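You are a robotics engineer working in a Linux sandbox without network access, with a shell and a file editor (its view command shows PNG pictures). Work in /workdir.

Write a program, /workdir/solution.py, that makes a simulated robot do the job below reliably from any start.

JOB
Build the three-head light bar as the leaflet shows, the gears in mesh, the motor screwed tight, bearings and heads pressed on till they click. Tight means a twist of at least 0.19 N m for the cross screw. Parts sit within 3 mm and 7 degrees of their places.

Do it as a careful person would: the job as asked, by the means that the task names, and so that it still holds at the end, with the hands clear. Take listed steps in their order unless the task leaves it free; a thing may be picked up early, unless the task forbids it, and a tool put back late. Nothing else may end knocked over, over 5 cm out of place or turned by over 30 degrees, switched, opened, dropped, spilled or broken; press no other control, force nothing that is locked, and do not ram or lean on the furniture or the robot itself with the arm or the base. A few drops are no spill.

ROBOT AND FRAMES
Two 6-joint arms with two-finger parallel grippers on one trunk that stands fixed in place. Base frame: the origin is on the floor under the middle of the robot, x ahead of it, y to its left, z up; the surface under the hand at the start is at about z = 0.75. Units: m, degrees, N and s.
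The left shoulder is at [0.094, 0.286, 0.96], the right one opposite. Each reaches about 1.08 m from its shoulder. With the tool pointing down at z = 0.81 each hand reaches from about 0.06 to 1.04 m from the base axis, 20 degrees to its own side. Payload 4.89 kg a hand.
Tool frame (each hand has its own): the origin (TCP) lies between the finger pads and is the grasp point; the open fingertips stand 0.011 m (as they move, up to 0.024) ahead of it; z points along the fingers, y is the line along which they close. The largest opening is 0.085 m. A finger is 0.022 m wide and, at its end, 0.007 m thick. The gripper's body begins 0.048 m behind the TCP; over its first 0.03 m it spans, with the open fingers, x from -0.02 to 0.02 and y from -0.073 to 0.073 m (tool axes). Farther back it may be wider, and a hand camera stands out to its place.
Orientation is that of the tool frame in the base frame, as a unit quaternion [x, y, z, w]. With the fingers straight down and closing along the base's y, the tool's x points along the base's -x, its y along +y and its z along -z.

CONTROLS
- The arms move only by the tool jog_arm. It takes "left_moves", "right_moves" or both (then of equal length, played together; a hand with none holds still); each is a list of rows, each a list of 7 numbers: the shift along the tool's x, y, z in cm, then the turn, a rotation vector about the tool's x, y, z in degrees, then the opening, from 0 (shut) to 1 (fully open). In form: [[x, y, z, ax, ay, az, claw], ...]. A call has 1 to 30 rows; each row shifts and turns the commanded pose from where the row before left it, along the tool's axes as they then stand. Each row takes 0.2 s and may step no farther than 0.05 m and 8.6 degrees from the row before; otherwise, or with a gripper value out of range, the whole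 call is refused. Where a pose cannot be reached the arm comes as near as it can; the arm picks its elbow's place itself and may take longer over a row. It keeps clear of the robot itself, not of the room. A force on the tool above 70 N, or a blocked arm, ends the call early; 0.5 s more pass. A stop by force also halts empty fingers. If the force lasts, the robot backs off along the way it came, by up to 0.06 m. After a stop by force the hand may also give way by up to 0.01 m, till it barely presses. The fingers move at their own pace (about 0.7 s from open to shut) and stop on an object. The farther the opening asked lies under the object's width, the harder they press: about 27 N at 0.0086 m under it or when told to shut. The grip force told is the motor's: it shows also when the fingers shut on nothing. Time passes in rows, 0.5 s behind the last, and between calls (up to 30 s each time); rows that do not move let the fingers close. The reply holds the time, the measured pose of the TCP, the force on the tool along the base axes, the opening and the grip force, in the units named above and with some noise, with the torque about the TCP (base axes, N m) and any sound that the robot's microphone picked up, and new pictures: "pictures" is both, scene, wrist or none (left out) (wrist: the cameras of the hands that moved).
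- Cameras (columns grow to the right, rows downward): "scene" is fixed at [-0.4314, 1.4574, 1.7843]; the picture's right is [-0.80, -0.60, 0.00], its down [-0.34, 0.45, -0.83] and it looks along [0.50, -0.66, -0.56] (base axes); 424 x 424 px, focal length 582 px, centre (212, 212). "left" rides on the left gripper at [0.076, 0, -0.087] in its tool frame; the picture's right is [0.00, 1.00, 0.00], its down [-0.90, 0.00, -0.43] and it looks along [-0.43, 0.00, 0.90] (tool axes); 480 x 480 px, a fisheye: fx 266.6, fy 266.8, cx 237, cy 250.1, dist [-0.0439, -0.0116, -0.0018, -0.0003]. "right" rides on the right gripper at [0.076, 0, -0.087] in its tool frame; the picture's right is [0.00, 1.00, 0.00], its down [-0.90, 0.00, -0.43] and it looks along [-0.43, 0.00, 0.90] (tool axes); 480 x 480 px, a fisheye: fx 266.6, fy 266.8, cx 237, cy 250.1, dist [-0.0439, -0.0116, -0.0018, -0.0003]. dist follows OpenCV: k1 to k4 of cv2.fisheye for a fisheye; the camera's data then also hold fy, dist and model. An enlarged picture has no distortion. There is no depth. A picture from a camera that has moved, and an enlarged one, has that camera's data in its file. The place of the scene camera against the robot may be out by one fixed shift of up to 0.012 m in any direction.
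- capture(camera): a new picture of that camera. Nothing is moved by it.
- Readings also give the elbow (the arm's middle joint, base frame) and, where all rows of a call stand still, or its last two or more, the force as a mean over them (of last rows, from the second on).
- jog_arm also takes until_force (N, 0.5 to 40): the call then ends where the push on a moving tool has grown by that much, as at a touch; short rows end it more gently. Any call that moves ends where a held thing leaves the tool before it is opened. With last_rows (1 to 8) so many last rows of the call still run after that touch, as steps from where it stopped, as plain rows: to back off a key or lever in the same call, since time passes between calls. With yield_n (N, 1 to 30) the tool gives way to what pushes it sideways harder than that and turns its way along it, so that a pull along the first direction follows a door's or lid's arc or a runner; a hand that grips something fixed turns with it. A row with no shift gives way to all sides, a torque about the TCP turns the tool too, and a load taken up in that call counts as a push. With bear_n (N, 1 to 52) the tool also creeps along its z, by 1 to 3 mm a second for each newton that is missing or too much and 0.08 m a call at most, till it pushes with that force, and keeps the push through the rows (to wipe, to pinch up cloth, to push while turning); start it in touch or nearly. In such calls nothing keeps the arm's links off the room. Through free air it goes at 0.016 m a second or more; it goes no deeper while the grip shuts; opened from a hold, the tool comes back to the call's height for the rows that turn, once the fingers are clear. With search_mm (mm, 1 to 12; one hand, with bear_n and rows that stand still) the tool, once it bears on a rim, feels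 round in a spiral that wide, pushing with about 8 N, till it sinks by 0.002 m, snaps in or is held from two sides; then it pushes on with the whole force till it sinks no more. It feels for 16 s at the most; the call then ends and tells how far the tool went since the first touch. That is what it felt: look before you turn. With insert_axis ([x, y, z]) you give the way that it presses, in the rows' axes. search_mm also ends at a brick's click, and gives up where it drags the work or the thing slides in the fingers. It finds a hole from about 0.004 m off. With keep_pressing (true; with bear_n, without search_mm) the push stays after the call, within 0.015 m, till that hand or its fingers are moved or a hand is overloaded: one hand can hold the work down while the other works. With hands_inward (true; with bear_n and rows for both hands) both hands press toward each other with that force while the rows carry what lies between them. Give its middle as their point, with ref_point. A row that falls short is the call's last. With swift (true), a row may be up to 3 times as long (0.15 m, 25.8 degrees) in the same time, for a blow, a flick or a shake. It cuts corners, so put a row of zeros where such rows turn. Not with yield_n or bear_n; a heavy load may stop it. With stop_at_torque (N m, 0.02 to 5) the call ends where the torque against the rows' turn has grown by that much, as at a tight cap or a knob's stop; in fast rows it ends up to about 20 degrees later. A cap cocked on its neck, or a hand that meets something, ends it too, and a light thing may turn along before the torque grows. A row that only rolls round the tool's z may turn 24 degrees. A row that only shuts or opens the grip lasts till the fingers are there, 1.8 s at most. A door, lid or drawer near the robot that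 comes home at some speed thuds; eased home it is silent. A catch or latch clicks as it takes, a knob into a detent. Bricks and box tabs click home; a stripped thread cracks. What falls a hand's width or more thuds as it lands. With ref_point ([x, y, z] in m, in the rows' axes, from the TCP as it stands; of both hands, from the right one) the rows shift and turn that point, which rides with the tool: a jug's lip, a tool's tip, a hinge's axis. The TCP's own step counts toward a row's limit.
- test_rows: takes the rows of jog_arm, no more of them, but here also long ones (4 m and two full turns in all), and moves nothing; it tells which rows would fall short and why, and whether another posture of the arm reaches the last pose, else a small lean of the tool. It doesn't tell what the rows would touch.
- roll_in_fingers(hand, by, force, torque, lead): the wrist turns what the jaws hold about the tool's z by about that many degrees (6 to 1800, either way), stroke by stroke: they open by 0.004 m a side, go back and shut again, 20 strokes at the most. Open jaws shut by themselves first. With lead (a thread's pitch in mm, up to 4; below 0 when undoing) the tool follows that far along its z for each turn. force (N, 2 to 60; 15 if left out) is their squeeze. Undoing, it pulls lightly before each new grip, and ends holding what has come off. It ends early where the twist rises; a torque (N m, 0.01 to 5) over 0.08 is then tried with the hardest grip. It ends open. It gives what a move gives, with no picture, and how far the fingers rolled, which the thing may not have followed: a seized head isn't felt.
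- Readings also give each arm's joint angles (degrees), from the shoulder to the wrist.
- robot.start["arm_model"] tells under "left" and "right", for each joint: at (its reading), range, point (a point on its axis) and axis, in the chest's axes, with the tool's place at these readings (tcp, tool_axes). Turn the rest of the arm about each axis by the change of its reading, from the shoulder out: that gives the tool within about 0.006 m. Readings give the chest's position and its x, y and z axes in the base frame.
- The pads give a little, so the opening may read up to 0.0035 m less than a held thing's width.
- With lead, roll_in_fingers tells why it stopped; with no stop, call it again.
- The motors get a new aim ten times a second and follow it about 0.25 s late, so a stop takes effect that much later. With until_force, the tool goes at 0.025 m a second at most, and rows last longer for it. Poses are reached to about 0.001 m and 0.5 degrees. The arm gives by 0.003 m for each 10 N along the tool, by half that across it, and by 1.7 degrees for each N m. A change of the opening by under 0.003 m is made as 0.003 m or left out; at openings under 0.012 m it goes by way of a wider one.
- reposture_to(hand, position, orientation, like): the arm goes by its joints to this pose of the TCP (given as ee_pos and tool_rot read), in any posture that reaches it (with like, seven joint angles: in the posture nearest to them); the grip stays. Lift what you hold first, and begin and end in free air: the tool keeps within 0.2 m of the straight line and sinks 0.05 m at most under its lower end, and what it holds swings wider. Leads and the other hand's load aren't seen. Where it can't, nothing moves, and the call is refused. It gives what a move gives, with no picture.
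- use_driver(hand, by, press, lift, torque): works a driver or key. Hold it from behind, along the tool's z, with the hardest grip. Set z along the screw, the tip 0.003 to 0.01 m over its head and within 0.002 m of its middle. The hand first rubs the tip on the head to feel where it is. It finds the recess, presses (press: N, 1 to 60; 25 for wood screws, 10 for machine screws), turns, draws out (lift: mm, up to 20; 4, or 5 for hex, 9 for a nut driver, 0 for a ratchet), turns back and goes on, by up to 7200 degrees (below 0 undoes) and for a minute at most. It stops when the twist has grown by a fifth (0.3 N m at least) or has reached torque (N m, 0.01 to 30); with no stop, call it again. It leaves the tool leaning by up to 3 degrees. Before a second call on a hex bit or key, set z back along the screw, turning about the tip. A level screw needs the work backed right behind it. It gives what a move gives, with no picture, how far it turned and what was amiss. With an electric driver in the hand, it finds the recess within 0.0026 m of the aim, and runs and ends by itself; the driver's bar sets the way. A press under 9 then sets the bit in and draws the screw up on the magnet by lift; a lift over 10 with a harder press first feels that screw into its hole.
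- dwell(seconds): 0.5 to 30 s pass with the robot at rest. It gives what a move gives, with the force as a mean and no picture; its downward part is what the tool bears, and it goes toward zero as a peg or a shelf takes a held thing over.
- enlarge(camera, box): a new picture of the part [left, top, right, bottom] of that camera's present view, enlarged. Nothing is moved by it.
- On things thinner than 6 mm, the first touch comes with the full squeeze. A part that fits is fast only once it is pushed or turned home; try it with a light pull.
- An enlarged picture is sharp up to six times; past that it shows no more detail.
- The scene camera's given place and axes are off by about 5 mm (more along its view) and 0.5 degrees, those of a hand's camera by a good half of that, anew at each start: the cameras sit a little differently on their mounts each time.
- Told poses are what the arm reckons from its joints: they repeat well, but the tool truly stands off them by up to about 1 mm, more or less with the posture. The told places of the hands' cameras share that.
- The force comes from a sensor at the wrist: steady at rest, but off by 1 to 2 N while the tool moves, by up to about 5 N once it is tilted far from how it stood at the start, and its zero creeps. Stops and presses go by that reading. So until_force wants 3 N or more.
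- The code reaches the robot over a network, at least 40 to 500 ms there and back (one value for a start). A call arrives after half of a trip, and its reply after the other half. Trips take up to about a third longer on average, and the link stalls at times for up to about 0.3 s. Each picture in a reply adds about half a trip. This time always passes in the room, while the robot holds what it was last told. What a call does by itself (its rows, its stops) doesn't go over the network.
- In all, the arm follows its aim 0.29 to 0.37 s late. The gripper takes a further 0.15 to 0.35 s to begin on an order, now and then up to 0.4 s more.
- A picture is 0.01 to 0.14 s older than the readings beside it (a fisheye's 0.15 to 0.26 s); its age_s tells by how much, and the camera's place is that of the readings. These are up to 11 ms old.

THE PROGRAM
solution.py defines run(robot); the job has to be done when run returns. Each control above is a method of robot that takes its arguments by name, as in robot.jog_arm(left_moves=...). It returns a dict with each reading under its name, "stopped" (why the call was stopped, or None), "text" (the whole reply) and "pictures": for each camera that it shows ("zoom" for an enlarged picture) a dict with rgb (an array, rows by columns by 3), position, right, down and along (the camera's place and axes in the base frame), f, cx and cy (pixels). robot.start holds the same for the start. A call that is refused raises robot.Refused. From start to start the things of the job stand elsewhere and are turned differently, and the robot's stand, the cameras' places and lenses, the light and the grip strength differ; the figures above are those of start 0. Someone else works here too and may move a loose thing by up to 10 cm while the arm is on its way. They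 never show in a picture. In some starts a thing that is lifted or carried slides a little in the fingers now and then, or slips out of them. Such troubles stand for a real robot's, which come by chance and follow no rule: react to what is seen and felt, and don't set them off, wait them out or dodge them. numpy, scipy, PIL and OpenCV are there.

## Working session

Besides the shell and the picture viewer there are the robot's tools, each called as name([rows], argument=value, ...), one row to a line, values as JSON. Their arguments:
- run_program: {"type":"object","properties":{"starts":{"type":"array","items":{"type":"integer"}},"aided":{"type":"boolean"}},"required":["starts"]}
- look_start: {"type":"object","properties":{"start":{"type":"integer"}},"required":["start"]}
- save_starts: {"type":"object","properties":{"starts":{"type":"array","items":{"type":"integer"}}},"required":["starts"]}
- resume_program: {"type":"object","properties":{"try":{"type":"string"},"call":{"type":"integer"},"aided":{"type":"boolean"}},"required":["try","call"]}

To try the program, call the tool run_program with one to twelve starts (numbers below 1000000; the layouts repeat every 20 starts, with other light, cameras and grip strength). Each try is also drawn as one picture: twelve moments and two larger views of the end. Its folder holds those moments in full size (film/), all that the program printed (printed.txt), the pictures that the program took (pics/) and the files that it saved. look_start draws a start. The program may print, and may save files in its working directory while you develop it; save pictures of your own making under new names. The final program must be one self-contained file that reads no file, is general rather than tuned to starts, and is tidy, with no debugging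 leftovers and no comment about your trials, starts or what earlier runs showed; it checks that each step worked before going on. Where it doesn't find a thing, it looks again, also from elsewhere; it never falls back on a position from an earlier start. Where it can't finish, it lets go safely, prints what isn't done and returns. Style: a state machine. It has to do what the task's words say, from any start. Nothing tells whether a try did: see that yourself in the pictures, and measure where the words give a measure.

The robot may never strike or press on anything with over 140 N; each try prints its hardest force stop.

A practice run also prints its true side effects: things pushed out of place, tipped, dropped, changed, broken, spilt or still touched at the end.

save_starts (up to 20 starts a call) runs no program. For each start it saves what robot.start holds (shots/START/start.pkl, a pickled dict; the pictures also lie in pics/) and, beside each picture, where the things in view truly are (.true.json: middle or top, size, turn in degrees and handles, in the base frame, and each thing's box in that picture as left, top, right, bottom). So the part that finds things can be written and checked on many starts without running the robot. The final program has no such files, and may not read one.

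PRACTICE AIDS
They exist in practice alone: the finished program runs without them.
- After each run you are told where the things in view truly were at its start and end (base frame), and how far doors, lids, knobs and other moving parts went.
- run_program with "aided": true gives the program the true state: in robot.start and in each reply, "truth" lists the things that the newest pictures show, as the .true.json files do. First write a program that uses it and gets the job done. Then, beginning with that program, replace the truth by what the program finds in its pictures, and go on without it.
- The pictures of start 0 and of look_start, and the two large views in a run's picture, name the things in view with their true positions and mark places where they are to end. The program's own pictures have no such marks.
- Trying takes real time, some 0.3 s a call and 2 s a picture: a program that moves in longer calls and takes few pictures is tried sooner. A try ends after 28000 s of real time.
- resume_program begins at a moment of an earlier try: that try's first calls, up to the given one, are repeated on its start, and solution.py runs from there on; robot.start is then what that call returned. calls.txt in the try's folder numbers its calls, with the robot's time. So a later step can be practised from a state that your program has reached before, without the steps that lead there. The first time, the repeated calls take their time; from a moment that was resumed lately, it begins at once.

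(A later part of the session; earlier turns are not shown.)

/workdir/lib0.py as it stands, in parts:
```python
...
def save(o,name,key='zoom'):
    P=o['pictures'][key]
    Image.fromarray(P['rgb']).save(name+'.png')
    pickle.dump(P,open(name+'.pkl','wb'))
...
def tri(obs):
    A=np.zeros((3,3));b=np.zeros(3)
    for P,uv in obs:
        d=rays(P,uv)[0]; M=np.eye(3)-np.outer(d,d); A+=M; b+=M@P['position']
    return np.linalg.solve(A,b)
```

View /workdir/tmp/a.png

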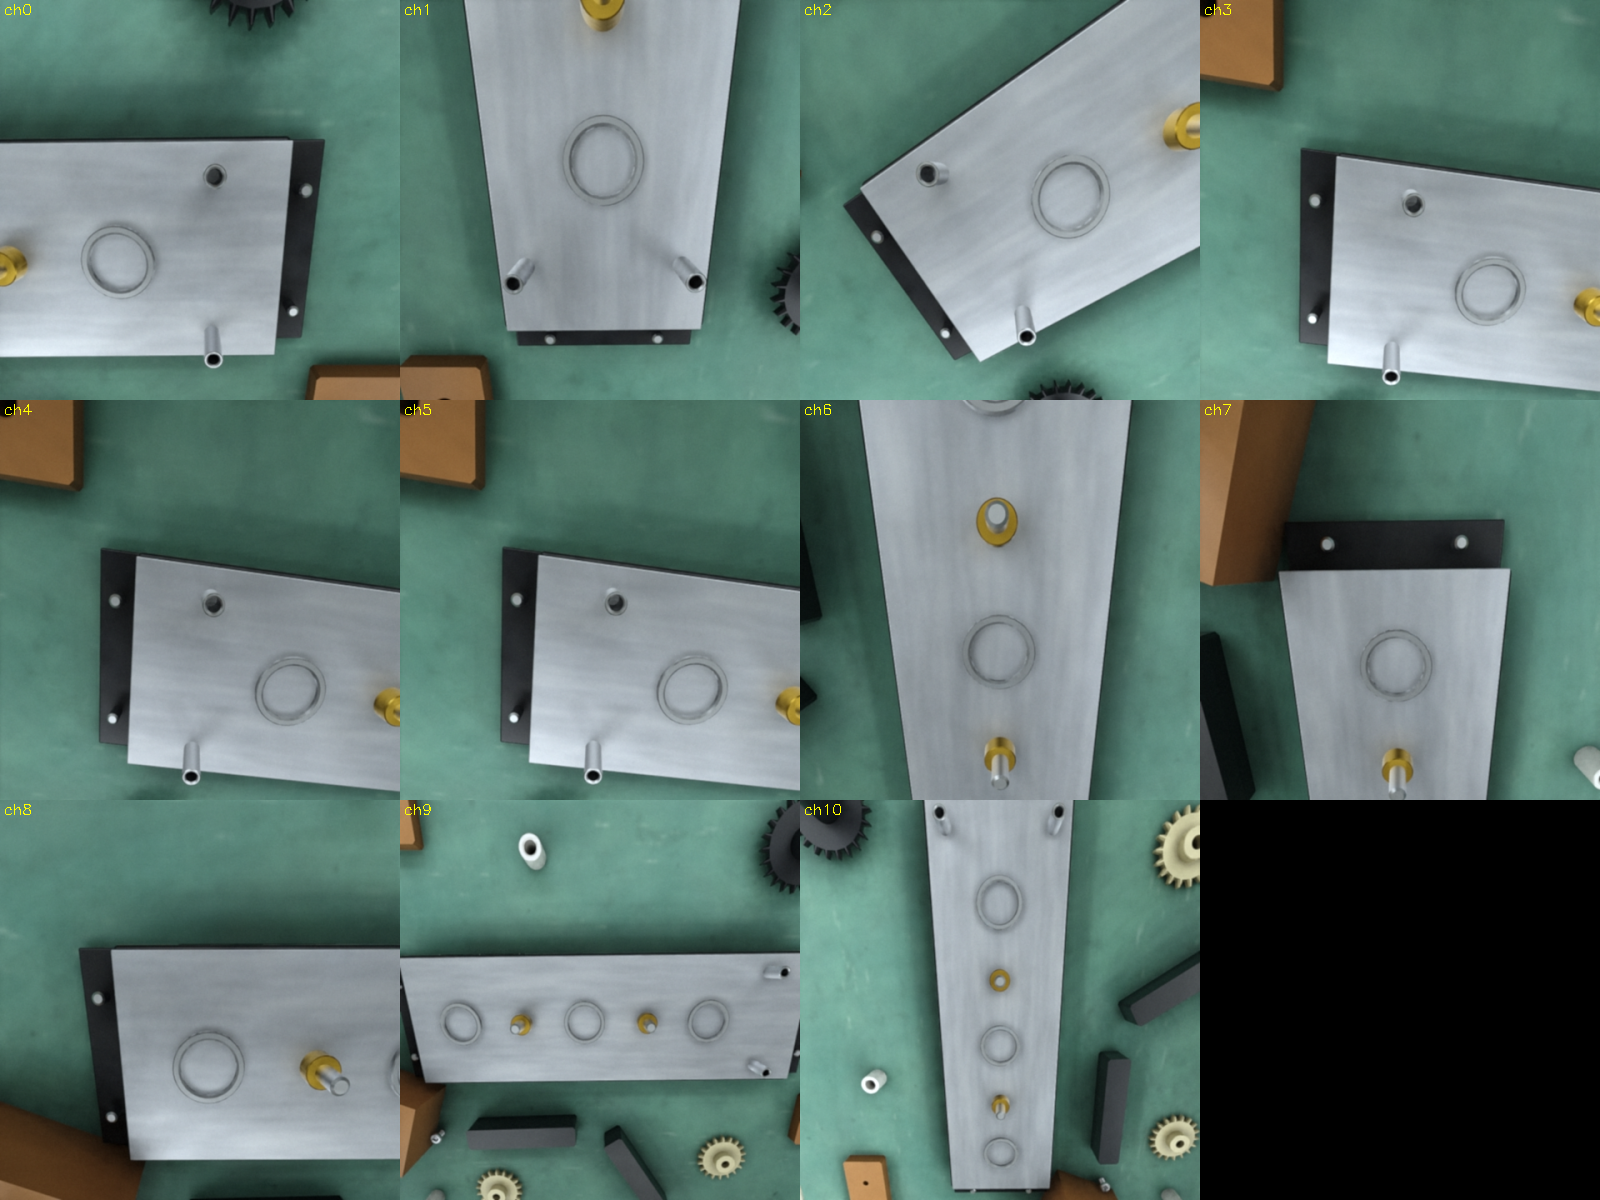

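```bash
cd /workdir; mkdir -p src
cat > src/10_geometry.py <<'E'
"""Builds the three-head light bar in the order of the leaflet.

Frames: a pose is a 4x4 matrix. A part's frame has its origin in the middle of its foot and z up.
The "hand frame" is the tool frame turned half round its y axis, so that it lies along the base
axes when the fingers point straight down; the hand's camera then sits on its -x side.
"""
import itertools
from dataclasses import dataclass, field

import cv2
import numpy as np
from scipy import ndimage
from scipy.spatial.transform import Rotation

MM = 1e-3
BENCH_Z = 0.75
UP = np.array([0.0, 0.0, 1.0])


# ---------------------------------------------------------------------------------------------
# Geometry
# ---------------------------------------------------------------------------------------------

def pose(xyz=(0, 0, 0), yaw=0.0, pitch=0.0, roll=0.0):
    out = np.eye(4)
    out[:3, :3] = Rotation.from_euler("ZYX", [yaw, pitch, roll], degrees=True).as_matrix()
    out[:3, 3] = xyz
    return out


def inverse(frame):
    out = np.eye(4)
    out[:3, :3] = frame[:3, :3].T
    out[:3, 3] = -frame[:3, :3].T @ frame[:3, 3]
    return out


def carry(frame, points):
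    """Points given in a frame, as seen from outside it."""
    return np.asarray(points, float) @ frame[:3, :3].T + frame[:3, 3]


def shifted(frame, by):
    out = frame.copy()
    out[:3, 3] += by
    return out


def nudged(frame, step, pivot=(0, 0, 0)):
    """The frame turned by step[3:] (radians) about a point of its own and shifted by step[:3]."""
    out = np.eye(4)
    out[:3, :3] = Rotation.from_rotvec(step[3:]).as_matrix() @ frame[:3, :3]
    out[:3, 3] = carry(frame, pivot) + step[:3] - out[:3, :3] @ np.asarray(pivot, float)
    return out


def yaw_of(frame):
    """Heading in degrees, taken from the y axis so that a pitch leaves it unchanged."""
    return float(np.degrees(np.arctan2(-frame[0, 1], frame[1, 1])))


def tilt_of(frame):
    return float(np.degrees(np.arccos(np.clip(frame[2, 2], -1, 1))))


def wrap(angle, period=360.0):
    return (angle + period / 2) % period - period / 2


def length(vector):
    return float(np.linalg.norm(vector))


def apart(a, b):
    """Level distance between the origins of two frames."""
    return length(a[:2, 3] - b[:2, 3])


class View:
    """A picture with its camera. The camera's frame has x to the right, y down and z ahead."""

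    def __init__(self, picture, frame=None):
        self.picture = picture
        self.frame = self.told_frame(picture) if frame is None else frame
        self.focal = np.array([picture["f"], picture.get("fy", picture["f"])])
        self.centre = np.array([picture["cx"], picture["cy"]]) - 0.5
        self.dist = picture["dist"] if picture.get("model") == "fisheye" else None
        self.size = picture["rgb"].shape[0]
        self.hidden = np.zeros((self.size, self.size), np.uint8)

    @staticmethod
    def told_frame(picture):
        out = np.eye(4)
        axes = np.array([picture["right"], picture["down"], picture["along"]]).T
        out[:3, :3] = Rotation.from_matrix(axes).as_matrix()
        out[:3, 3] = picture["position"]
        return out

    @property
    def eye(self):
        return self.frame[:3, 3]

    def smooth(self, sigma):
        return cv2.GaussianBlur(self.picture["rgb"].astype(np.float32), (0, 0), sigma)

    def _bend(self, angle):
        return 1 + np.polyval([*self.dist[::-1], 0], angle ** 2)

    def project(self, points):
        local = (points - self.eye) @ self.frame[:3, :3]
        if self.dist is None:
            flat = local[..., :2] / np.maximum(local[..., 2:], 5 * MM)
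        else:
            off = np.linalg.norm(local[..., :2], axis=-1, keepdims=True) + 1e-12
            angle = np.minimum(np.arctan2(off, local[..., 2:]), 1.5)
            flat = local[..., :2] / off * angle * self._bend(angle)
        return flat * self.focal + self.centre

    def pixels_per_metre(self, point):
        return self.focal[0] / length(point - self.eye)

    def fill(self, mask, solids):
        """Paints convex solids, given by their corners, into a mask of the picture's size."""
        for corners in solids:
            hull = cv2.convexHull(np.clip(self.project(corners), -4000, 4000).astype(np.float32))
            cv2.fillConvexPoly(mask, np.round(hull * 16).astype(np.int32), 1, shift=4)
        return mask

    def hide(self, solids):
        self.fill(self.hidden, solids)
        return self


def sample(image, pixels, how=cv2.INTER_LINEAR, outside=0):
    """The image's values at an array of (column, row) places."""
    pixels = np.asarray(pixels, np.float32)
    if pixels.ndim == 2:
        return sample(image, pixels[None], how, outside)[0]
    return cv2.remap(image, pixels[..., 0], pixels[..., 1], how, borderValue=outside)
E
cat > src/20_shapes.py <<'E'


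# ---------------------------------------------------------------------------------------------
# What the things look like: unions of convex solids, with marks on their faces (sizes in mm)
# ---------------------------------------------------------------------------------------------

# How the colour inside an edge differs from the colour outside it.
ANY = np.zeros(3)
BRIGHT = np.array([0.6, 0.5, 0.6])
DARK = -BRIGHT
RED = np.array([0.7, -0.6, -0.6])
YELLOW = np.array([1.0, 0.0, -1.0])
BLUE = np.array([-0.5, -0.7, 1.0])


def ring(radius, z, at=(0, 0), count=48):
    angle = np.arange(count) * 2 * np.pi / count
    return np.c_[at[0] + radius * np.cos(angle), at[1] + radius * np.sin(angle), np.full(count, z)] * MM


def turned(*profile, at=(0, 0)):
    """A convex body of revolution from (radius, z) pairs."""
    return np.vstack([ring(radius, z, at) for radius, z in profile])


def mirrored(quarter, z):
    """An anticlockwise outline from its corners in the first quadrant."""
    q = np.array(quarter, float)
    flat = np.vstack([q, q[::-1] * (-1, 1), -q, q[::-1] * (1, -1)])
    return np.c_[flat, np.full(len(flat), z)] * MM


def prism(quarter, low, high):
    return np.vstack([mirrored(quarter, low), mirrored(quarter, high)])


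def box(xs, ys, zs):
    return np.array(list(itertools.product(xs, ys, zs)), float) * MM


def teeth(count, root, tip, low, high):
    """Gear teeth, the first along x, with a ridge on top and below."""
    tooth = np.vstack([box([root - 0.3], (-1.75, 1.75), (low + 2, high - 2)),
                       box([tip], (-0.6, 0.6), (low + 2, high - 2)),
                       box((root - 0.3, tip), (-0.25, 0.25), (low, high))])
    return [carry(pose(yaw=360 * k / count), tooth) for k in range(count)]


@dataclass
class Shape:
    solids: list
    outline: object = None                      # colour cue of the outline; None leaves it unused
    marks: list = field(default_factory=list)   # (anticlockwise level loop, colour cue), seen from above

    def __post_init__(self):
        self.corners = np.vstack(self.solids)
        self.height = self.corners[:, 2].max()
        self.radius = np.linalg.norm(self.corners[:, :2], axis=1).max()
        self.middle = np.array([0, 0, self.height / 2])
        self.reach = np.linalg.norm(self.corners - self.middle, axis=1).max()

    def at(self, frame):
        return [carry(frame, corners) for corners in self.solids]
E
cat > src/30_fit.py <<'E'


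# ---------------------------------------------------------------------------------------------
# Fitting a shape to the edges in pictures
# ---------------------------------------------------------------------------------------------

@dataclass
class Edges:
    points: np.ndarray      # on the shape, in its own frame
    pixels: np.ndarray
    normals: np.ndarray     # outward, in the picture
    cues: np.ndarray


def loop_edges(view, frame, loop, spacing):
    """Evenly spaced points round a closed loop, with their pixels and outward normals."""
    flat = np.clip(view.project(carry(frame, loop)), -4000, 4000)
    steps = np.roll(flat, -1, 0) - flat
    sizes = np.linalg.norm(steps, axis=1) + 1e-9
    ends = np.cumsum(sizes)
    count = int(np.clip(ends[-1] / spacing, 12, 1500))
    along = (np.arange(count) + 0.5) * ends[-1] / count
    side = np.searchsorted(ends, along)
    share = 1 - (ends[side] - along) / sizes[side]
    points = loop[side] + (np.roll(loop, -1, 0) - loop)[side] * share[:, None]
    sense = np.sign(np.sum(flat[:, 0] * steps[:, 1] - flat[:, 1] * steps[:, 0]))
    normals = sense * steps[side][:, ::-1] * (1, -1) / sizes[side, None]
    return points, view.project(carry(frame, points)), normals


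def expected_edges(view, shape, frame, spacing=4.0):
    """The edges of a shape that should show in a view."""
    solids = shape.at(frame)
    blank = np.zeros_like(view.hidden)
    hidden = cv2.dilate(view.hidden, np.ones((7, 7), np.uint8))
    hidden[:4] = hidden[-4:] = hidden[:, :4] = hidden[:, -4:] = 1
    loops = []
    if shape.outline is not None:
        body = view.fill(blank.copy(), solids)
        for own, placed in zip(shape.solids, solids):
            order = cv2.convexHull(view.project(placed).astype(np.float32), returnPoints=False)
            loops.append((own[order[:, 0]], shape.outline, body))
    eye = carry(inverse(frame), view.eye)
    covers = {}
    for loop, cue in shape.marks:
        level = loop[0, 2]
        if eye[2] - level > 0.2 * length(eye - loop.mean(0)):
            if level not in covers:
                covers[level] = view.fill(blank.copy(), [placed for own, placed in zip(shape.solids, solids)
                                                         if own[:, 2].min() > level - 0.5 * MM])
            loops.append((loop, cue, covers[level]))
    found = [(np.zeros((0, 3)), np.zeros((0, 2)), np.zeros((0, 2)), np.zeros((0, 3)))]
    for loop, cue, cover in loops:
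        points, pixels, normals = loop_edges(view, frame, loop, spacing)
        free = ((sample(hidden, pixels, cv2.INTER_NEAREST, 1) == 0)
                & (sample(cover, pixels + 2 * normals, cv2.INTER_NEAREST) == 0))
        found.append((points[free], pixels[free], normals[free], np.tile(cue, (free.sum(), 1))))
    return Edges(*map(np.vstack, zip(*found)))


def contrast(step, cues):
    """How strongly colour steps (edge, place, channel) answer to their edges' cues."""
    wanted = np.einsum("epc,ec->ep", step, cues)
    return np.where(cues.any(1)[:, None], wanted, np.linalg.norm(step, axis=2))


def find_edges(image, edges, reach):
    """For each expected edge: how far out the picture's edge lies (pixels), and how strong it is."""
    reach = int(np.ceil(reach))
    offsets = np.arange(-reach - 2, reach + 3)
    profile = sample(image, edges.pixels[:, None] + edges.normals[:, None] * offsets[None, :, None])
    strength = contrast(profile[:, :-2] - profile[:, 2:], edges.cues)
    before, here, after = strength[:, :-2], strength[:, 1:-1], strength[:, 2:]
    offsets = offsets[2:-2]
    peaks = np.where((here >= before) & (here > after), np.maximum(here, 0), 0)
    best = np.arange(len(here)), (np.sqrt(peaks) * np.exp(-0.7 * (offsets / reach) ** 2)).argmax(1)
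    bend = np.minimum(before[best] - 2 * here[best] + after[best], -1e-6)
    return offsets[best[1]] + np.clip((before[best] - after[best]) / (2 * bend), -0.5, 0.5), peaks[best]


def slide(view, shape, frame, reach, normal=UP):
    """Slides a shape within a plane to where the picture agrees best. Returns (score, frame)."""
    edges = expected_edges(view, shape, frame, spacing=7.0)
    if len(edges.points) < 12:
        return 0.0, frame
    middle = carry(frame, edges.points.mean(0))
    scale = view.pixels_per_metre(middle)
    count = int(np.clip(reach * scale / 2.5, 2, 22))
    stride = max(reach * scale / count, 1.5)
    image = view.smooth(0.5 * stride)
    plane = np.linalg.svd(np.atleast_2d(normal))[2][1:]
    grid = np.linspace(-reach, reach, 2 * count + 1)
    moves = np.stack(np.meshgrid(grid, grid), -1).reshape(-1, 2) @ plane
    moves = moves[np.linalg.norm(moves, axis=1) <= reach * 1.01]
    some = slice(None, None, 1 + len(edges.points) // 250)
    pixels = view.project(carry(frame, edges.points[some])[:, None] + moves)
    across = stride * edges.normals[some, None]
    step = sample(image, pixels - across) - sample(image, pixels + across)
    inside = np.abs(pixels - view.size / 2).max(2) < view.size / 2 - stride - 1
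    scores = (np.clip(contrast(step, edges.cues[some]) / 40, 0, 1) * inside).mean(0)
    return float(scores.max()), shifted(frame, moves[scores.argmax()])


@dataclass
class Fit:
    frame: np.ndarray
    match: float            # share of the expected edges that the pictures show
    step: np.ndarray        # the fitted numbers


def fit_edges(views, shape, arrange, spread, reaches):
    """Robust least squares. arrange(step) gives the shape's frame and those of the cameras;
    spread says how far each number of the step is expected to stray from zero."""
    images = [view.smooth(1.0) for view in views]
    spread = np.asarray(spread, float)
    step = np.zeros(len(spread))

    def place(trial):
        frame, cameras = arrange(trial)
        for view, camera in zip(views, cameras):
            view.frame = camera
        return frame

    def observe(reach):
        frame, seen = place(step), []
        for view, image in zip(views, images):
            edges = expected_edges(view, shape, frame)
            if len(edges.points):
                span = max(reach * view.pixels_per_metre(carry(frame, edges.points.mean(0))), 2.0)
                seen.append((view, edges, span, *find_edges(image, edges, span)))
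        return seen

    def misses(trial, seen):
        frame = place(trial)
        return np.concatenate([((view.project(carry(frame, e.points)) - e.pixels) * e.normals).sum(1) - offset
                               for view, e, _, offset, _ in seen])

    for reach in reaches:
        seen = observe(reach)
        if not seen:
            return Fit(place(step), 0.0, step)
        trust = np.concatenate([np.clip((strength - 4) / 25, 0, 1) for *_, strength in seen])
        spans = np.concatenate([np.full(len(offset), span) for _, _, span, offset, _ in seen])
        miss = misses(step, seen)
        slopes = np.array([(misses(step + 1e-5 * unit, seen) - miss) / 1e-5 for unit in np.eye(len(step))]).T
        change = np.zeros(len(step))
        for width in (1.0, 0.5, 0.3, 0.25, 0.25):
            weight = 0.15 * trust / (1 + ((miss + slopes @ change) / (width * spans)) ** 2) ** 2
            normal = slopes.T @ (weight[:, None] * slopes) + np.diag(spread ** -2.0)
            change = -np.linalg.solve(normal, slopes.T @ (weight * miss) + step / spread ** 2)
        step = step + change
    hits = [(np.abs(offset) < max(1.3, span / 2)) & (strength > 7)
            for _, _, span, offset, strength in observe(0.6 * MM)]
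    return Fit(place(step), float(np.concatenate(hits).mean()) if hits else 0.0, step)


def fit_pose(views, shape, frame, shift_mm, turn_deg, reach=2 * MM, pivot=None):
    """Refines a shape's frame; shift_mm and turn_deg say how far off it may be along each axis."""
    pivot = shape.middle if pivot is None else pivot
    cameras = [view.frame for view in views]
    spread = np.r_[np.multiply(shift_mm, MM), np.radians(turn_deg)]
    reaches = [*np.geomspace(reach, 0.5 * MM, 4), 0.4 * MM]
    return fit_edges(views, shape, lambda step: (nudged(frame, step, pivot), cameras), spread, reaches)
E
cat > dev.py <<'E'
import glob,pickle,json,sys,time
from PIL import Image
for _f in sorted(glob.glob('/workdir/src/[1-8]*.py')): exec(compile(open(_f).read(),_f,'exec'))
np.set_printoptions(precision=3,suppress=True,linewidth=170)
def load(f): return pickle.load(open(f,'rb'))
def overlay(view,shape,frame,k=2,im=None,gamma=0.7):
    if im is None:
        im=cv2.resize(view.picture['rgb'],None,fx=k,fy=k,interpolation=cv2.INTER_CUBIC); im=(255*(im/255)**gamma).astype(np.uint8)
        c,_=cv2.findContours(cv2.resize(view.hidden,None,fx=k,fy=k),cv2.RETR_LIST,cv2.CHAIN_APPROX_SIMPLE); cv2.drawContours(im,c,-1,(0,200,255),1)
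    e=expected_edges(view,shape,frame)
    for p in e.pixels: cv2.circle(im,tuple(np.round(((p+0.5)*k-0.5)*16).astype(int)),12,(255,0,255),-1,cv2.LINE_AA,4)
    return im
def sheet(ims,cols,out='/workdir/tmp/a.png',size=None):
    ims=[cv2.resize(i,(size,size),interpolation=cv2.INTER_AREA) if size else i for i in ims]
    while len(ims)%cols: ims.append(np.zeros_like(ims[0]))
    Image.fromarray(np.vstack([np.hstack(ims[i:i+cols]) for i in range(0,len(ims),cols)])).save(out)
E
cat > tmp/meas.py <<'E'
import sys; sys.path.insert(0,'/workdir')
from dev import *
def measure(pics,make,dims,frame,pspread,mount=np.zeros(6),mspread=1e-7,reaches=(4,3,2,1.5,1,0.7,0.5,0.5,0.4),dspread=3.0,verbose=True):
    """free dims + pose + mount; uses nearest-curve residuals so that dims can vary"""
    from scipy.spatial import cKDTree
    names=list(dims); d0=np.array([dims[n] for n in names],float)
    views=[View(p) for p in pics]; told=[v.frame for v in views]; ims=[v.smooth(1.0) for v in views]
    x=np.zeros(12+len(names)); spread=np.r_[np.array(pspread[:3])*MM,np.radians(pspread[3:]),np.ones(6)*mspread,np.ones(len(names))*dspread*MM]
    def setup(x):
        M=nudged(np.eye(4),mount+x[6:12])
        for v,t in zip(views,told): v.frame=t@M
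        return make(**dict(zip(names,d0+x[12:]/MM))),nudged(frame,x[:6])
    def allpts(sh): return np.vstack(sh.solids+[m[0] for m in sh.marks])
    for reach in reaches:
        sh,fr=setup(x); obs=[]
        for v,im in zip(views,ims):
            e=expected_edges(v,sh,fr,3.0)
            if len(e.points)==0: obs.append(None); continue
            span=max(2,reach*MM*v.pixels_per_metre(carry(fr,e.points.mean(0))))
            off,st=find_edges(im,e,span); obs.append((e.pixels,e.pixels+e.normals*off[:,None],np.clip((st-4)/25,0,1),np.full(len(st),span),e.normals))
        def res(x):
            sh,fr=setup(x); out=[]
            for v,o in zip(views,obs):
                if o is None: continue
                e=expected_edges(v,sh,fr,1.0); dd,i=cKDTree(np.c_[e.pixels,e.normals*3]).query(np.c_[o[0],o[4]*3])
                out.append(((e.pixels[i]-o[1])*o[4]).sum(1))
            return np.concatenate(out)
        r=res(x); J=np.array([(res(x+5e-5*u)-r)/5e-5 if s>1e-6 else 0*r for u,s in zip(np.eye(len(x)),spread)]).T
        tr=np.concatenate([o[2] for o in obs if o]); sp=np.concatenate([o[3] for o in obs if o]); ch=np.zeros(len(x))
        for wd in (1,0.5,0.3,0.25):
            w=tr/(1+((r+J@ch)/(wd*sp))**2)**2
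            N=J.T@(w[:,None]*J)+np.diag(spread**-2.0); ch=-np.linalg.solve(N,J.T@(w*r)+x/spread**2)
        x+=ch
    sh,fr=setup(x); sd=np.sqrt(np.diag(np.linalg.inv(N)))
    if verbose:
        print('med res px',np.median(np.abs(r[tr>0.5])).round(3),'pos',fr[:3,3]*1000,'yaw',round(yaw_of(fr),2),'tilt',round(tilt_of(fr),2))
        if np.max(mspread)>1e-6: print('mount',repr((mount+x[6:12])*1000),sd[6:12]*1000)
        print({n:(round(float(d),2),round(float(s/MM),2)) for n,d,s in zip(names,d0+x[12:]/MM,sd[12:])})
    return views,sh,fr,mount+x[6:12]
E
cat > tmp/t2.py <<'E'
from meas import *
import lib0
P=[load(f'/workdir/runs/005_start0/ch{i}.pkl') for i in range(11)]
k=1.2
C=pose([0.563,0.255,0.75],-89)
def T(name,*obs):
    X=lib0.tri([(P[i],[(u-400*(i%4))*k,(v-400*(i//4))*k]) for i,u,v in obs]); print(name,carry(inverse(C),X)*1000)
T('postA',(0,215,176),(1,695,282),(2,1026,336),(3,1391,376),(10,1059,812))
T('postB',(0,213,359),(1,513,283),(2,927,174),(3,1413,203),(10,939,812))
T('seat1',(0,118,261),(1,603,160),(2,1070,196),(3,1490,290),(10,999,902))
T('seat2',(6,999,651),(9,585,1022),(10,1000,1045))
T('seat3',(7,1396,665),(8,208,1067),(9,461,1023),(10,1000,1153))
T('idl1',(6,996,516),(9,650,1023),(10,1000,981))
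T('idl2',(6,1000,782),(8,340,1085),(9,517,1026),(10,1000,1114))
T('pinA',(0,307,190),(1,657,339),(2,945,333),(3,1312,318))
T('pinB',(0,293,312),(1,550,340),(2,877,237),(3,1315,200))
T('pinC',(7,1461,541),(8,97,998))
T('cornerA',(0,293,141),(1,700,328),(2,980,361),(3,1328,362))
T('cornerB',(0,275,354),(1,508,330),(2,861,188),(3,1337,156))
T('cornerC',(7,1509,569),(8,112,950),(10,1049,1189))
T('flangeA',(0,324,140),(1,690,344),(2,955,360),(3,1300,342))
E
cd tmp; python3 t2.py
```

```text
postA [-120.522   -8.034  122.889]
postB [-121.725   15.932  113.402]
seat1 [-85.723   0.261  33.38 ]
seat2 [17.425 -0.09  33.794]
seat3 [121.001  -0.764  33.625]
idl1 [ -0.992 -12.684 330.569]
idl2 [ 51.084  -6.547 132.183]
pinA [-173.394  -28.315   23.117]
pinB [-172.463   30.308   24.012]
pinC [172.402 -30.268  22.873]
cornerA [-162.464  -47.587   34.737]
cornerB [-161.927   49.514   34.239]
cornerC [142.073 -12.091 108.357]
flangeA [-182.336  -49.141   11.408]
```

```bash
cd /workdir/tmp; cat > t2.py <<'E'
from meas import *
P=[load(f'/workdir/runs/005_start0/ch{i}.pkl') for i in (0,1,2,3,6,7,8,9,10)]+[load(f'/workdir/runs/004_start0/{n}.pkl') for n in ('posts_top','posts_side','mid_side')]
def make(L,W,H,px,py,pz,pr,i1,i2,bz,br,qx,qy,qz,qr):
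    solids=[prism([(L,W)],0,H)]+[turned((4,H),(4,pz),at=(px,s*py)) for s in (1,-1)]+[turned((4,bz),(4,bz+20),at=(i,0)) for i in (i1,i2)]
    marks=[(mirrored([(L,W)],H),BRIGHT)]+[(ring(pr,pz,(px,s*py)),DARK) for s in (1,-1)]+[(ring(br,bz,(i,0)),YELLOW) for i in (i1,i2)]
    return Shape(solids,None,marks)
d=dict(L=163,W=50,H=33,px=-130,py=38,pz=66.5,pr=2.8,i1=-33.5,i2=69.5,bz=45,br=8,qx=173,qy=30,qz=22,qr=3)
views,sh,fr,M=measure(P,make,d,pose([0.563,0.255,0.75],-89),[3,3,1e-4,0.1,0.1,1],mspread=np.r_[[0.004]*3,[0.008]*3],reaches=(6,5,4,3,2,1.5,1,0.7,0.5,0.5))
sheet([overlay(v,sh,fr) for v in views],4,size=480)
E
time python3 t2.py
```

```text
med res px 0.155 pos [563.182 255.205 750.   ] yaw -89.23 tilt 0.08
mount array([-0.971,  0.343, -4.095, -0.708,  3.092, -3.35 ]) [0.051 0.095 0.224 0.188 0.222 0.171]
{'L': (163.27, 0.03), 'W': (50.17, 0.03), 'H': (34.12, 0.15), 'px': (-129.5, 0.05), 'py': (37.2, 0.06), 'pz': (63.87, 0.19), 'pr': (2.77, 0.04), 'i1': (-33.48, 0.09), 'i2': (69.85, 0.07), 'bz': (46.07, 0.21), 'br': (7.73, 0.03), 'qx': (173.0, 3.0), 'qy': (30.0, 3.0), 'qz': (22.0, 3.0), 'qr': (3.0, 3.0)}
real	0m6.628s
user	0m7.761s
sys	0m0.093s
```

View /workdir/tmp/a.png

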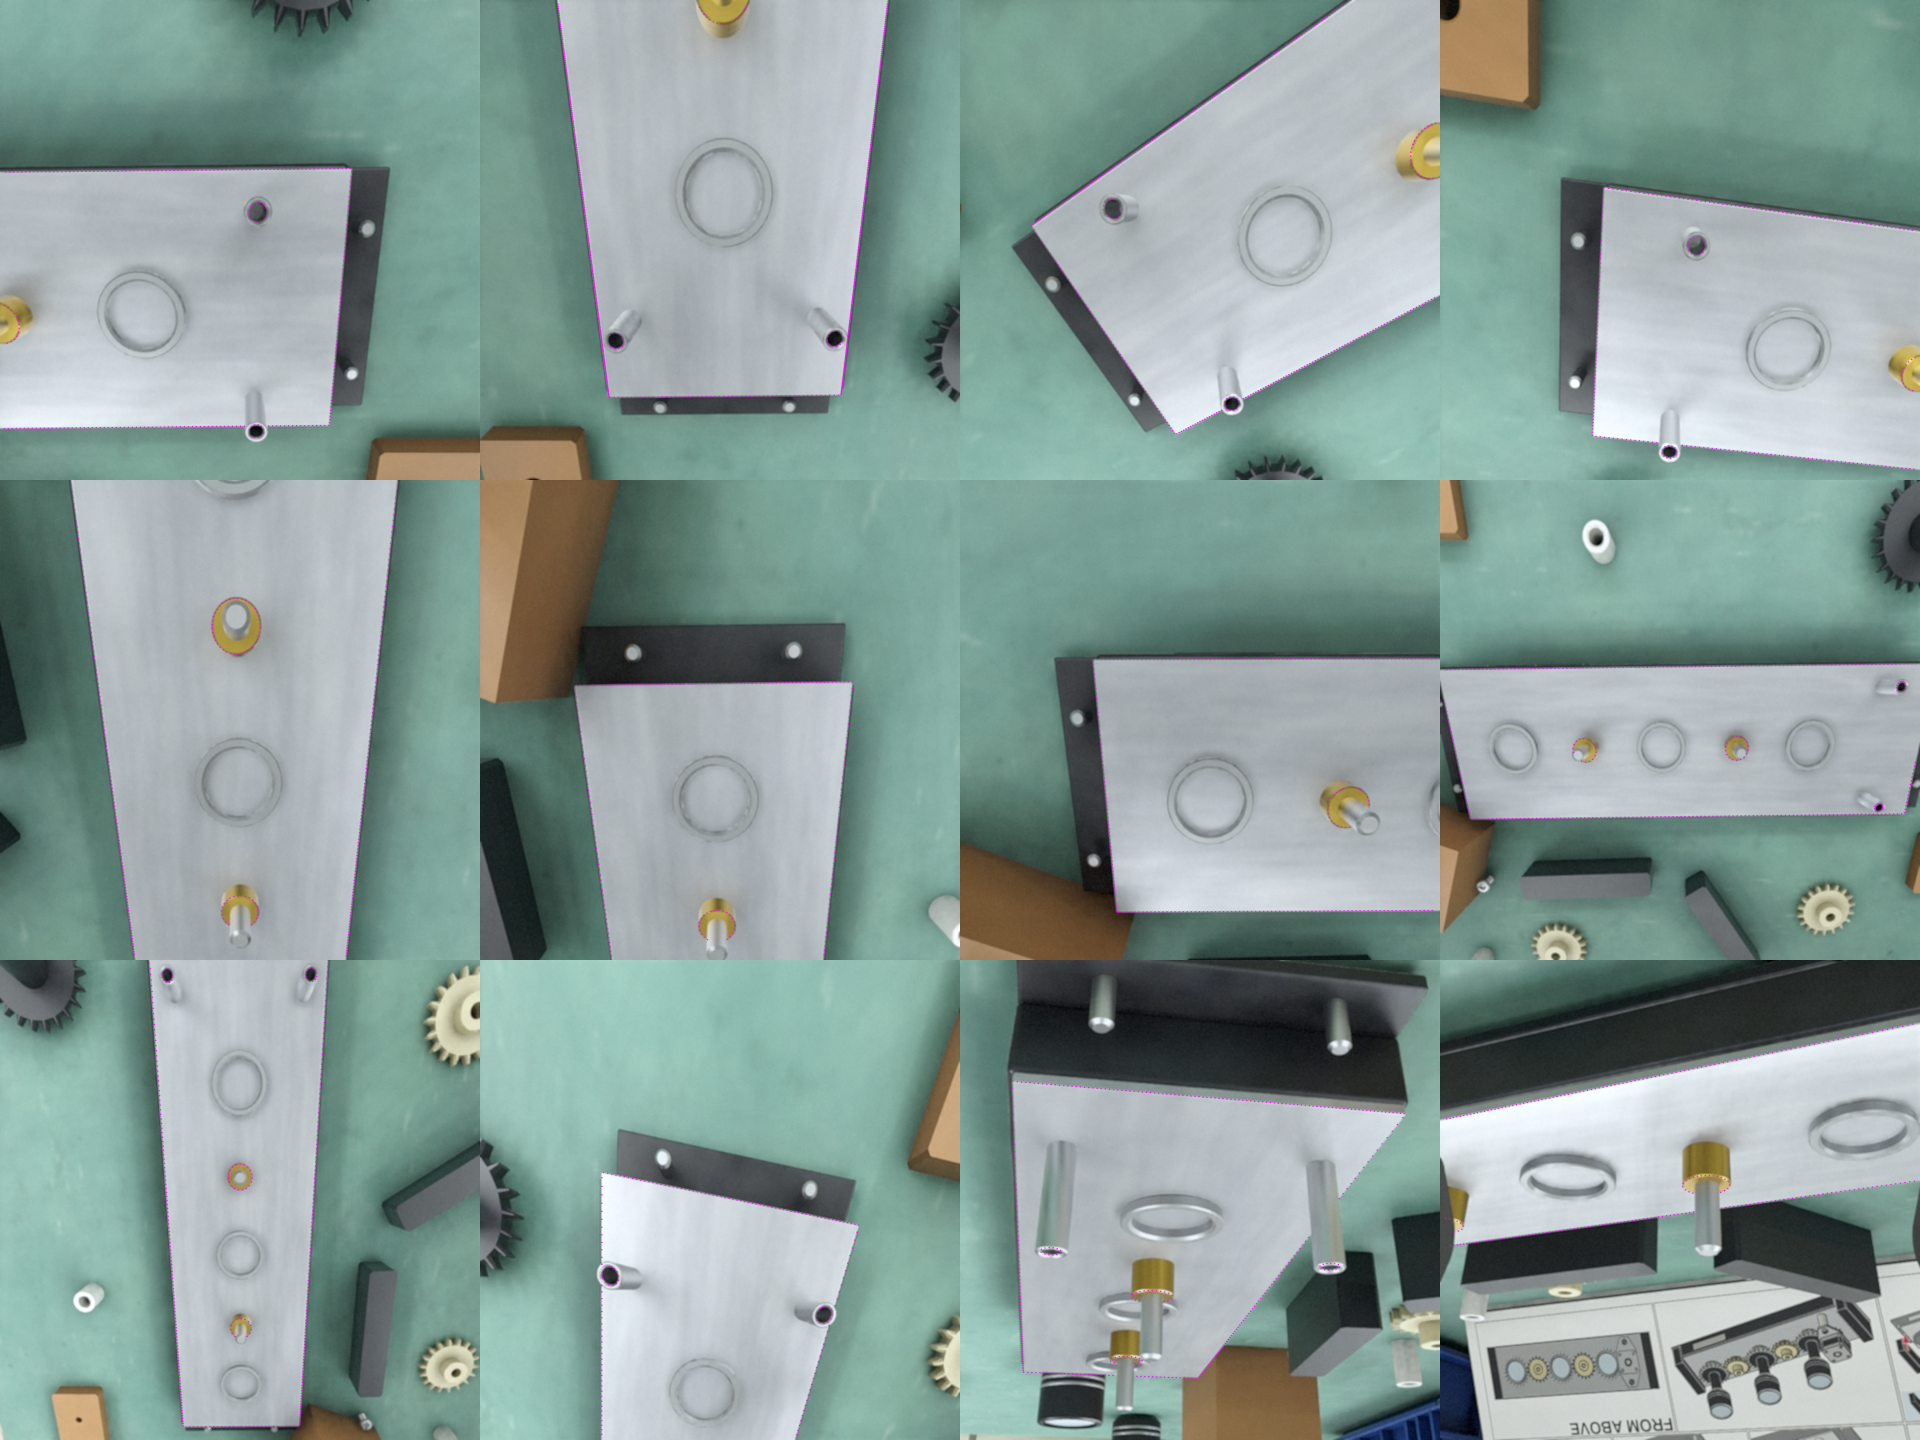

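```bash
cd /workdir/tmp; cat > t3.py <<'E'
from meas import *
M=np.array([-0.971,0.343,-4.095,-0.708,3.092,-3.35])/1000
def two(n): return [load(f'/workdir/runs/004_start0/{n}_{k}.pkl') for k in ('top','side')]
ims=[]
def go(P,make,d,fr,ps=[1,1,1e-4,1e-5,1e-5,1e-5],show=2,**kw):
    print('--',make.__name__)
    views,sh,fr,_=measure(P,make,d,fr,ps,mount=M,**kw); ims.extend(overlay(v,sh,fr) for v in views[-show:])
P=[load(f'/workdir/runs/005_start0/ch{i}.pkl') for i in (0,1,2,3,6,7,8,9,10)]+[load(f'/workdir/runs/004_start0/{n}.pkl') for n in ('posts_top','posts_side','mid_side')]
def chassis(s1,s2,s3,sr,sz,qx,qy,qz,qr,iz,ir,FL,FW,FZ,pz,pr):
    H=34.1
    solids=[prism([(163.27,50.17)],26,H)]
    marks=[(mirrored([(163.27,50.17)],H),BRIGHT)]+[(ring(sr,sz,(s,0)),ANY) for s in (s1,s2,s3)]+[(ring(qr,qz,(a*qx,b*qy)),BRIGHT) for a in (1,-1) for b in (1,-1)]+[(ring(ir,iz,(i,0)),ANY) for i in (-33.5,69.85)]+[(mirrored([(FL,FW)],FZ),DARK)]+[(ring(pr,pz,(-129.5,s*37.1)),ANY) for s in (1,-1)]
    return Shape(solids,None,marks)
go(P,chassis,dict(s1=-85.2,s2=18.2,s3=121.5,sr=16.3,sz=37.5,qx=174,qy=30,qz=21,qr=2.8,iz=66,ir=3.8,FL=184,FW=52,FZ=6,pz=63.5,pr=4.2),pose([0.56318,0.2552,0.75],-89.23),reaches=(1.5,1.5,1,0.7,0.5,0.5))
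def bearing(ro,ri,h,rb,zb): return Shape([turned((13,0),(13,h-.6))],None,[(ring(ro,h),RED),(ring(ri,h),-RED),(ring(rb,zb),DARK)])
go(two('bearing'),bearing,dict(ro=10.8,ri=7.7,h=12,rb=5,zb=10.8),pose([0.642,0.726,0.75]),reaches=(2,1.5,1,0.7,0.5,0.3,0.3))
def spindle(root,tip,g0,g1,r1,z1,r2,z2,r3,z3): return Shape([turned((root,g0),(root,g1)),turned((r1,g1),(r1,z1),(r1-1,z1+1)),turned((r2,z1),(r2,z2),(r3,z3))]+teeth(22,root,tip,g0,g1),DARK)
go(two('spindle'),spindle,dict(root=26,tip=30.4,g0=10,g1=20,r1=10,z1=59,r2=7.5,z2=68.5,r3=6,z3=70),pose([0.81,0.548,0.75],124),[1,1,1e-4,1e-5,1e-5,5],reaches=(3,2,1.5,1,0.7,0.5,0.5))
def idler(root,tip,g0,g1,r1,z1,rb,zb): return Shape([turned((root,g0),(root,g1)),turned((r1,g1),(r1,z1-.6),(r1-.6,z1))]+teeth(18,root,tip,g0,g1),YELLOW,[(ring(rb,zb),DARK),(ring(r1-.3,z1-.3),BRIGHT)])
go(two('idler'),idler,dict(root=20.6,tip=25.4,g0=0,g1=10,r1=10,z1=20,rb=4.3,zb=20),pose([0.707,0.381,0.75],-46),[1,1,1e-4,1e-5,1e-5,5],reaches=(3,2,1.5,1,0.7,0.5,0.5))
def sleeve(r,h,rb,zb): return Shape([turned((r,0),(r,h-.6),(r-.6,h))],BRIGHT,[(ring(rb,zb),DARK)])
go(two('sleeve'),sleeve,dict(r=8,h=27,rb=4.5,zb=26),pose([0.444,0.2,0.75]),reaches=(2,1.5,1,0.7,0.5,0.3,0.3))
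def motor(a,c,h,f0,f1,ey,ex,by,hy,hr,ro,ri):
    return Shape([prism([(a,c),(c,a)],f1,h),prism([(a,by),(ex,ey)],f0,f1)],np.array([0.5,-1,0.5])*2,[(ring(ro,h),DARK),(ring(ri,h),BRIGHT)]+[(ring(hr,f1,(0,s*hy)),DARK) for s in (1,-1)])
go(two('motor'),motor,dict(a=21,c=16.5,h=44,f0=14,f1=18,ey=46,ex=8,by=12,hy=37,hr=4.6,ro=8,ri=4),pose([0.465,0.729,0.75],-157),[1,1,1e-4,1e-5,1e-5,2],reaches=(4,3,2,1.5,1,0.7,0.5,0.5))
def block(a,b,c,h): return Shape([prism([(a,b-c),(a-c,b)],0,h)],DARK)
go(two('block'),block,dict(a=10,b=52,c=2,h=36),pose([0.718,0.29,0.75],-57),[1,1,1e-4,1e-5,1e-5,2],reaches=(2,1.5,1,0.7,0.5,0.5))
sheet([i[::-1,::-1] for i in ims],4,size=480)
E
time python3 t3.py
```

```text
-- chassis
med res px 0.184 pos [563.191 255.229 750.   ] yaw -89.23 tilt 0.0
{'s1': (-85.38, 0.05), 's2': (17.91, 0.09), 's3': (121.62, 0.07), 'sr': (16.31, 0.02), 'sz': (37.27, 0.04), 'qx': (174.25, 0.06), 'qy': (30.24, 0.07), 'qz': (21.96, 0.1), 'qr': (2.4, 0.04), 'iz': (67.0, 0.09), 'ir': (4.02, 0.05), 'FL': (184.34, 0.05), 'FW': (52.71, 0.04), 'FZ': (8.22, 0.16), 'pz': (63.93, 0.06), 'pr': (4.43, 0.03)}
-- bearing
med res px 0.141 pos [641.316 726.007 750.   ] yaw -0.0 tilt 0.0
{'ro': (10.8, 0.01), 'ri': (7.83, 0.01), 'h': (13.23, 0.02), 'rb': (5.21, 0.01), 'zb': (12.17, 0.04)}
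-- spindle
med res px 0.362 pos [810.061 547.987 750.   ] yaw 124.21 tilt 0.0
{'root': (25.6, 0.05), 'tip': (30.69, 0.03), 'g0': (10.97, 0.06), 'g1': (19.03, 0.05), 'r1': (10.42, 0.02), 'z1': (60.63, 0.1), 'r2': (7.94, 0.04), 'z2': (69.72, 0.17), 'r3': (6.47, 0.35), 'z3': (70.98, 0.15)}
-- idler
med res px 0.308 pos [706.078 381.252 750.   ] yaw -45.5 tilt 0.0
{'root': (20.0, 0.32), 'tip': (25.41, 0.05), 'g0': (-1.67, 0.23), 'g1': (11.82, 0.05), 'r1': (10.35, 0.01), 'z1': (21.08, 0.02), 'rb': (4.31, 0.02), 'zb': (21.22, 0.03)}
-- sleeve
med res px 0.132 pos [443.914 199.72  750.   ] yaw -0.0 tilt 0.0
{'r': (8.1, 0.01), 'h': (27.7, 0.03), 'rb': (4.57, 0.01), 'zb': (26.62, 0.04)}
-- motor
med res px 0.144 pos [464.361 728.398 750.   ] yaw -157.43 tilt 0.0
{'a': (21.06, 0.03), 'c': (16.02, 0.1), 'h': (46.06, 0.04), 'f0': (15.82, 0.11), 'f1': (19.75, 0.04), 'ey': (46.34, 0.05), 'ex': (9.18, 0.09), 'by': (21.61, 0.22), 'hy': (37.21, 0.06), 'hr': (4.55, 0.04), 'ro': (7.96, 0.03), 'ri': (4.09, 0.04)}
-- block
med res px 0.156 pos [718.616 290.018 750.   ] yaw -56.93 tilt 0.0
{'a': (9.64, 0.03), 'b': (51.73, 0.07), 'c': (1.0, 0.12), 'h': (37.21, 0.05)}
real	0m7.825s
user	0m8.553s
sys	0m0.112s
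```

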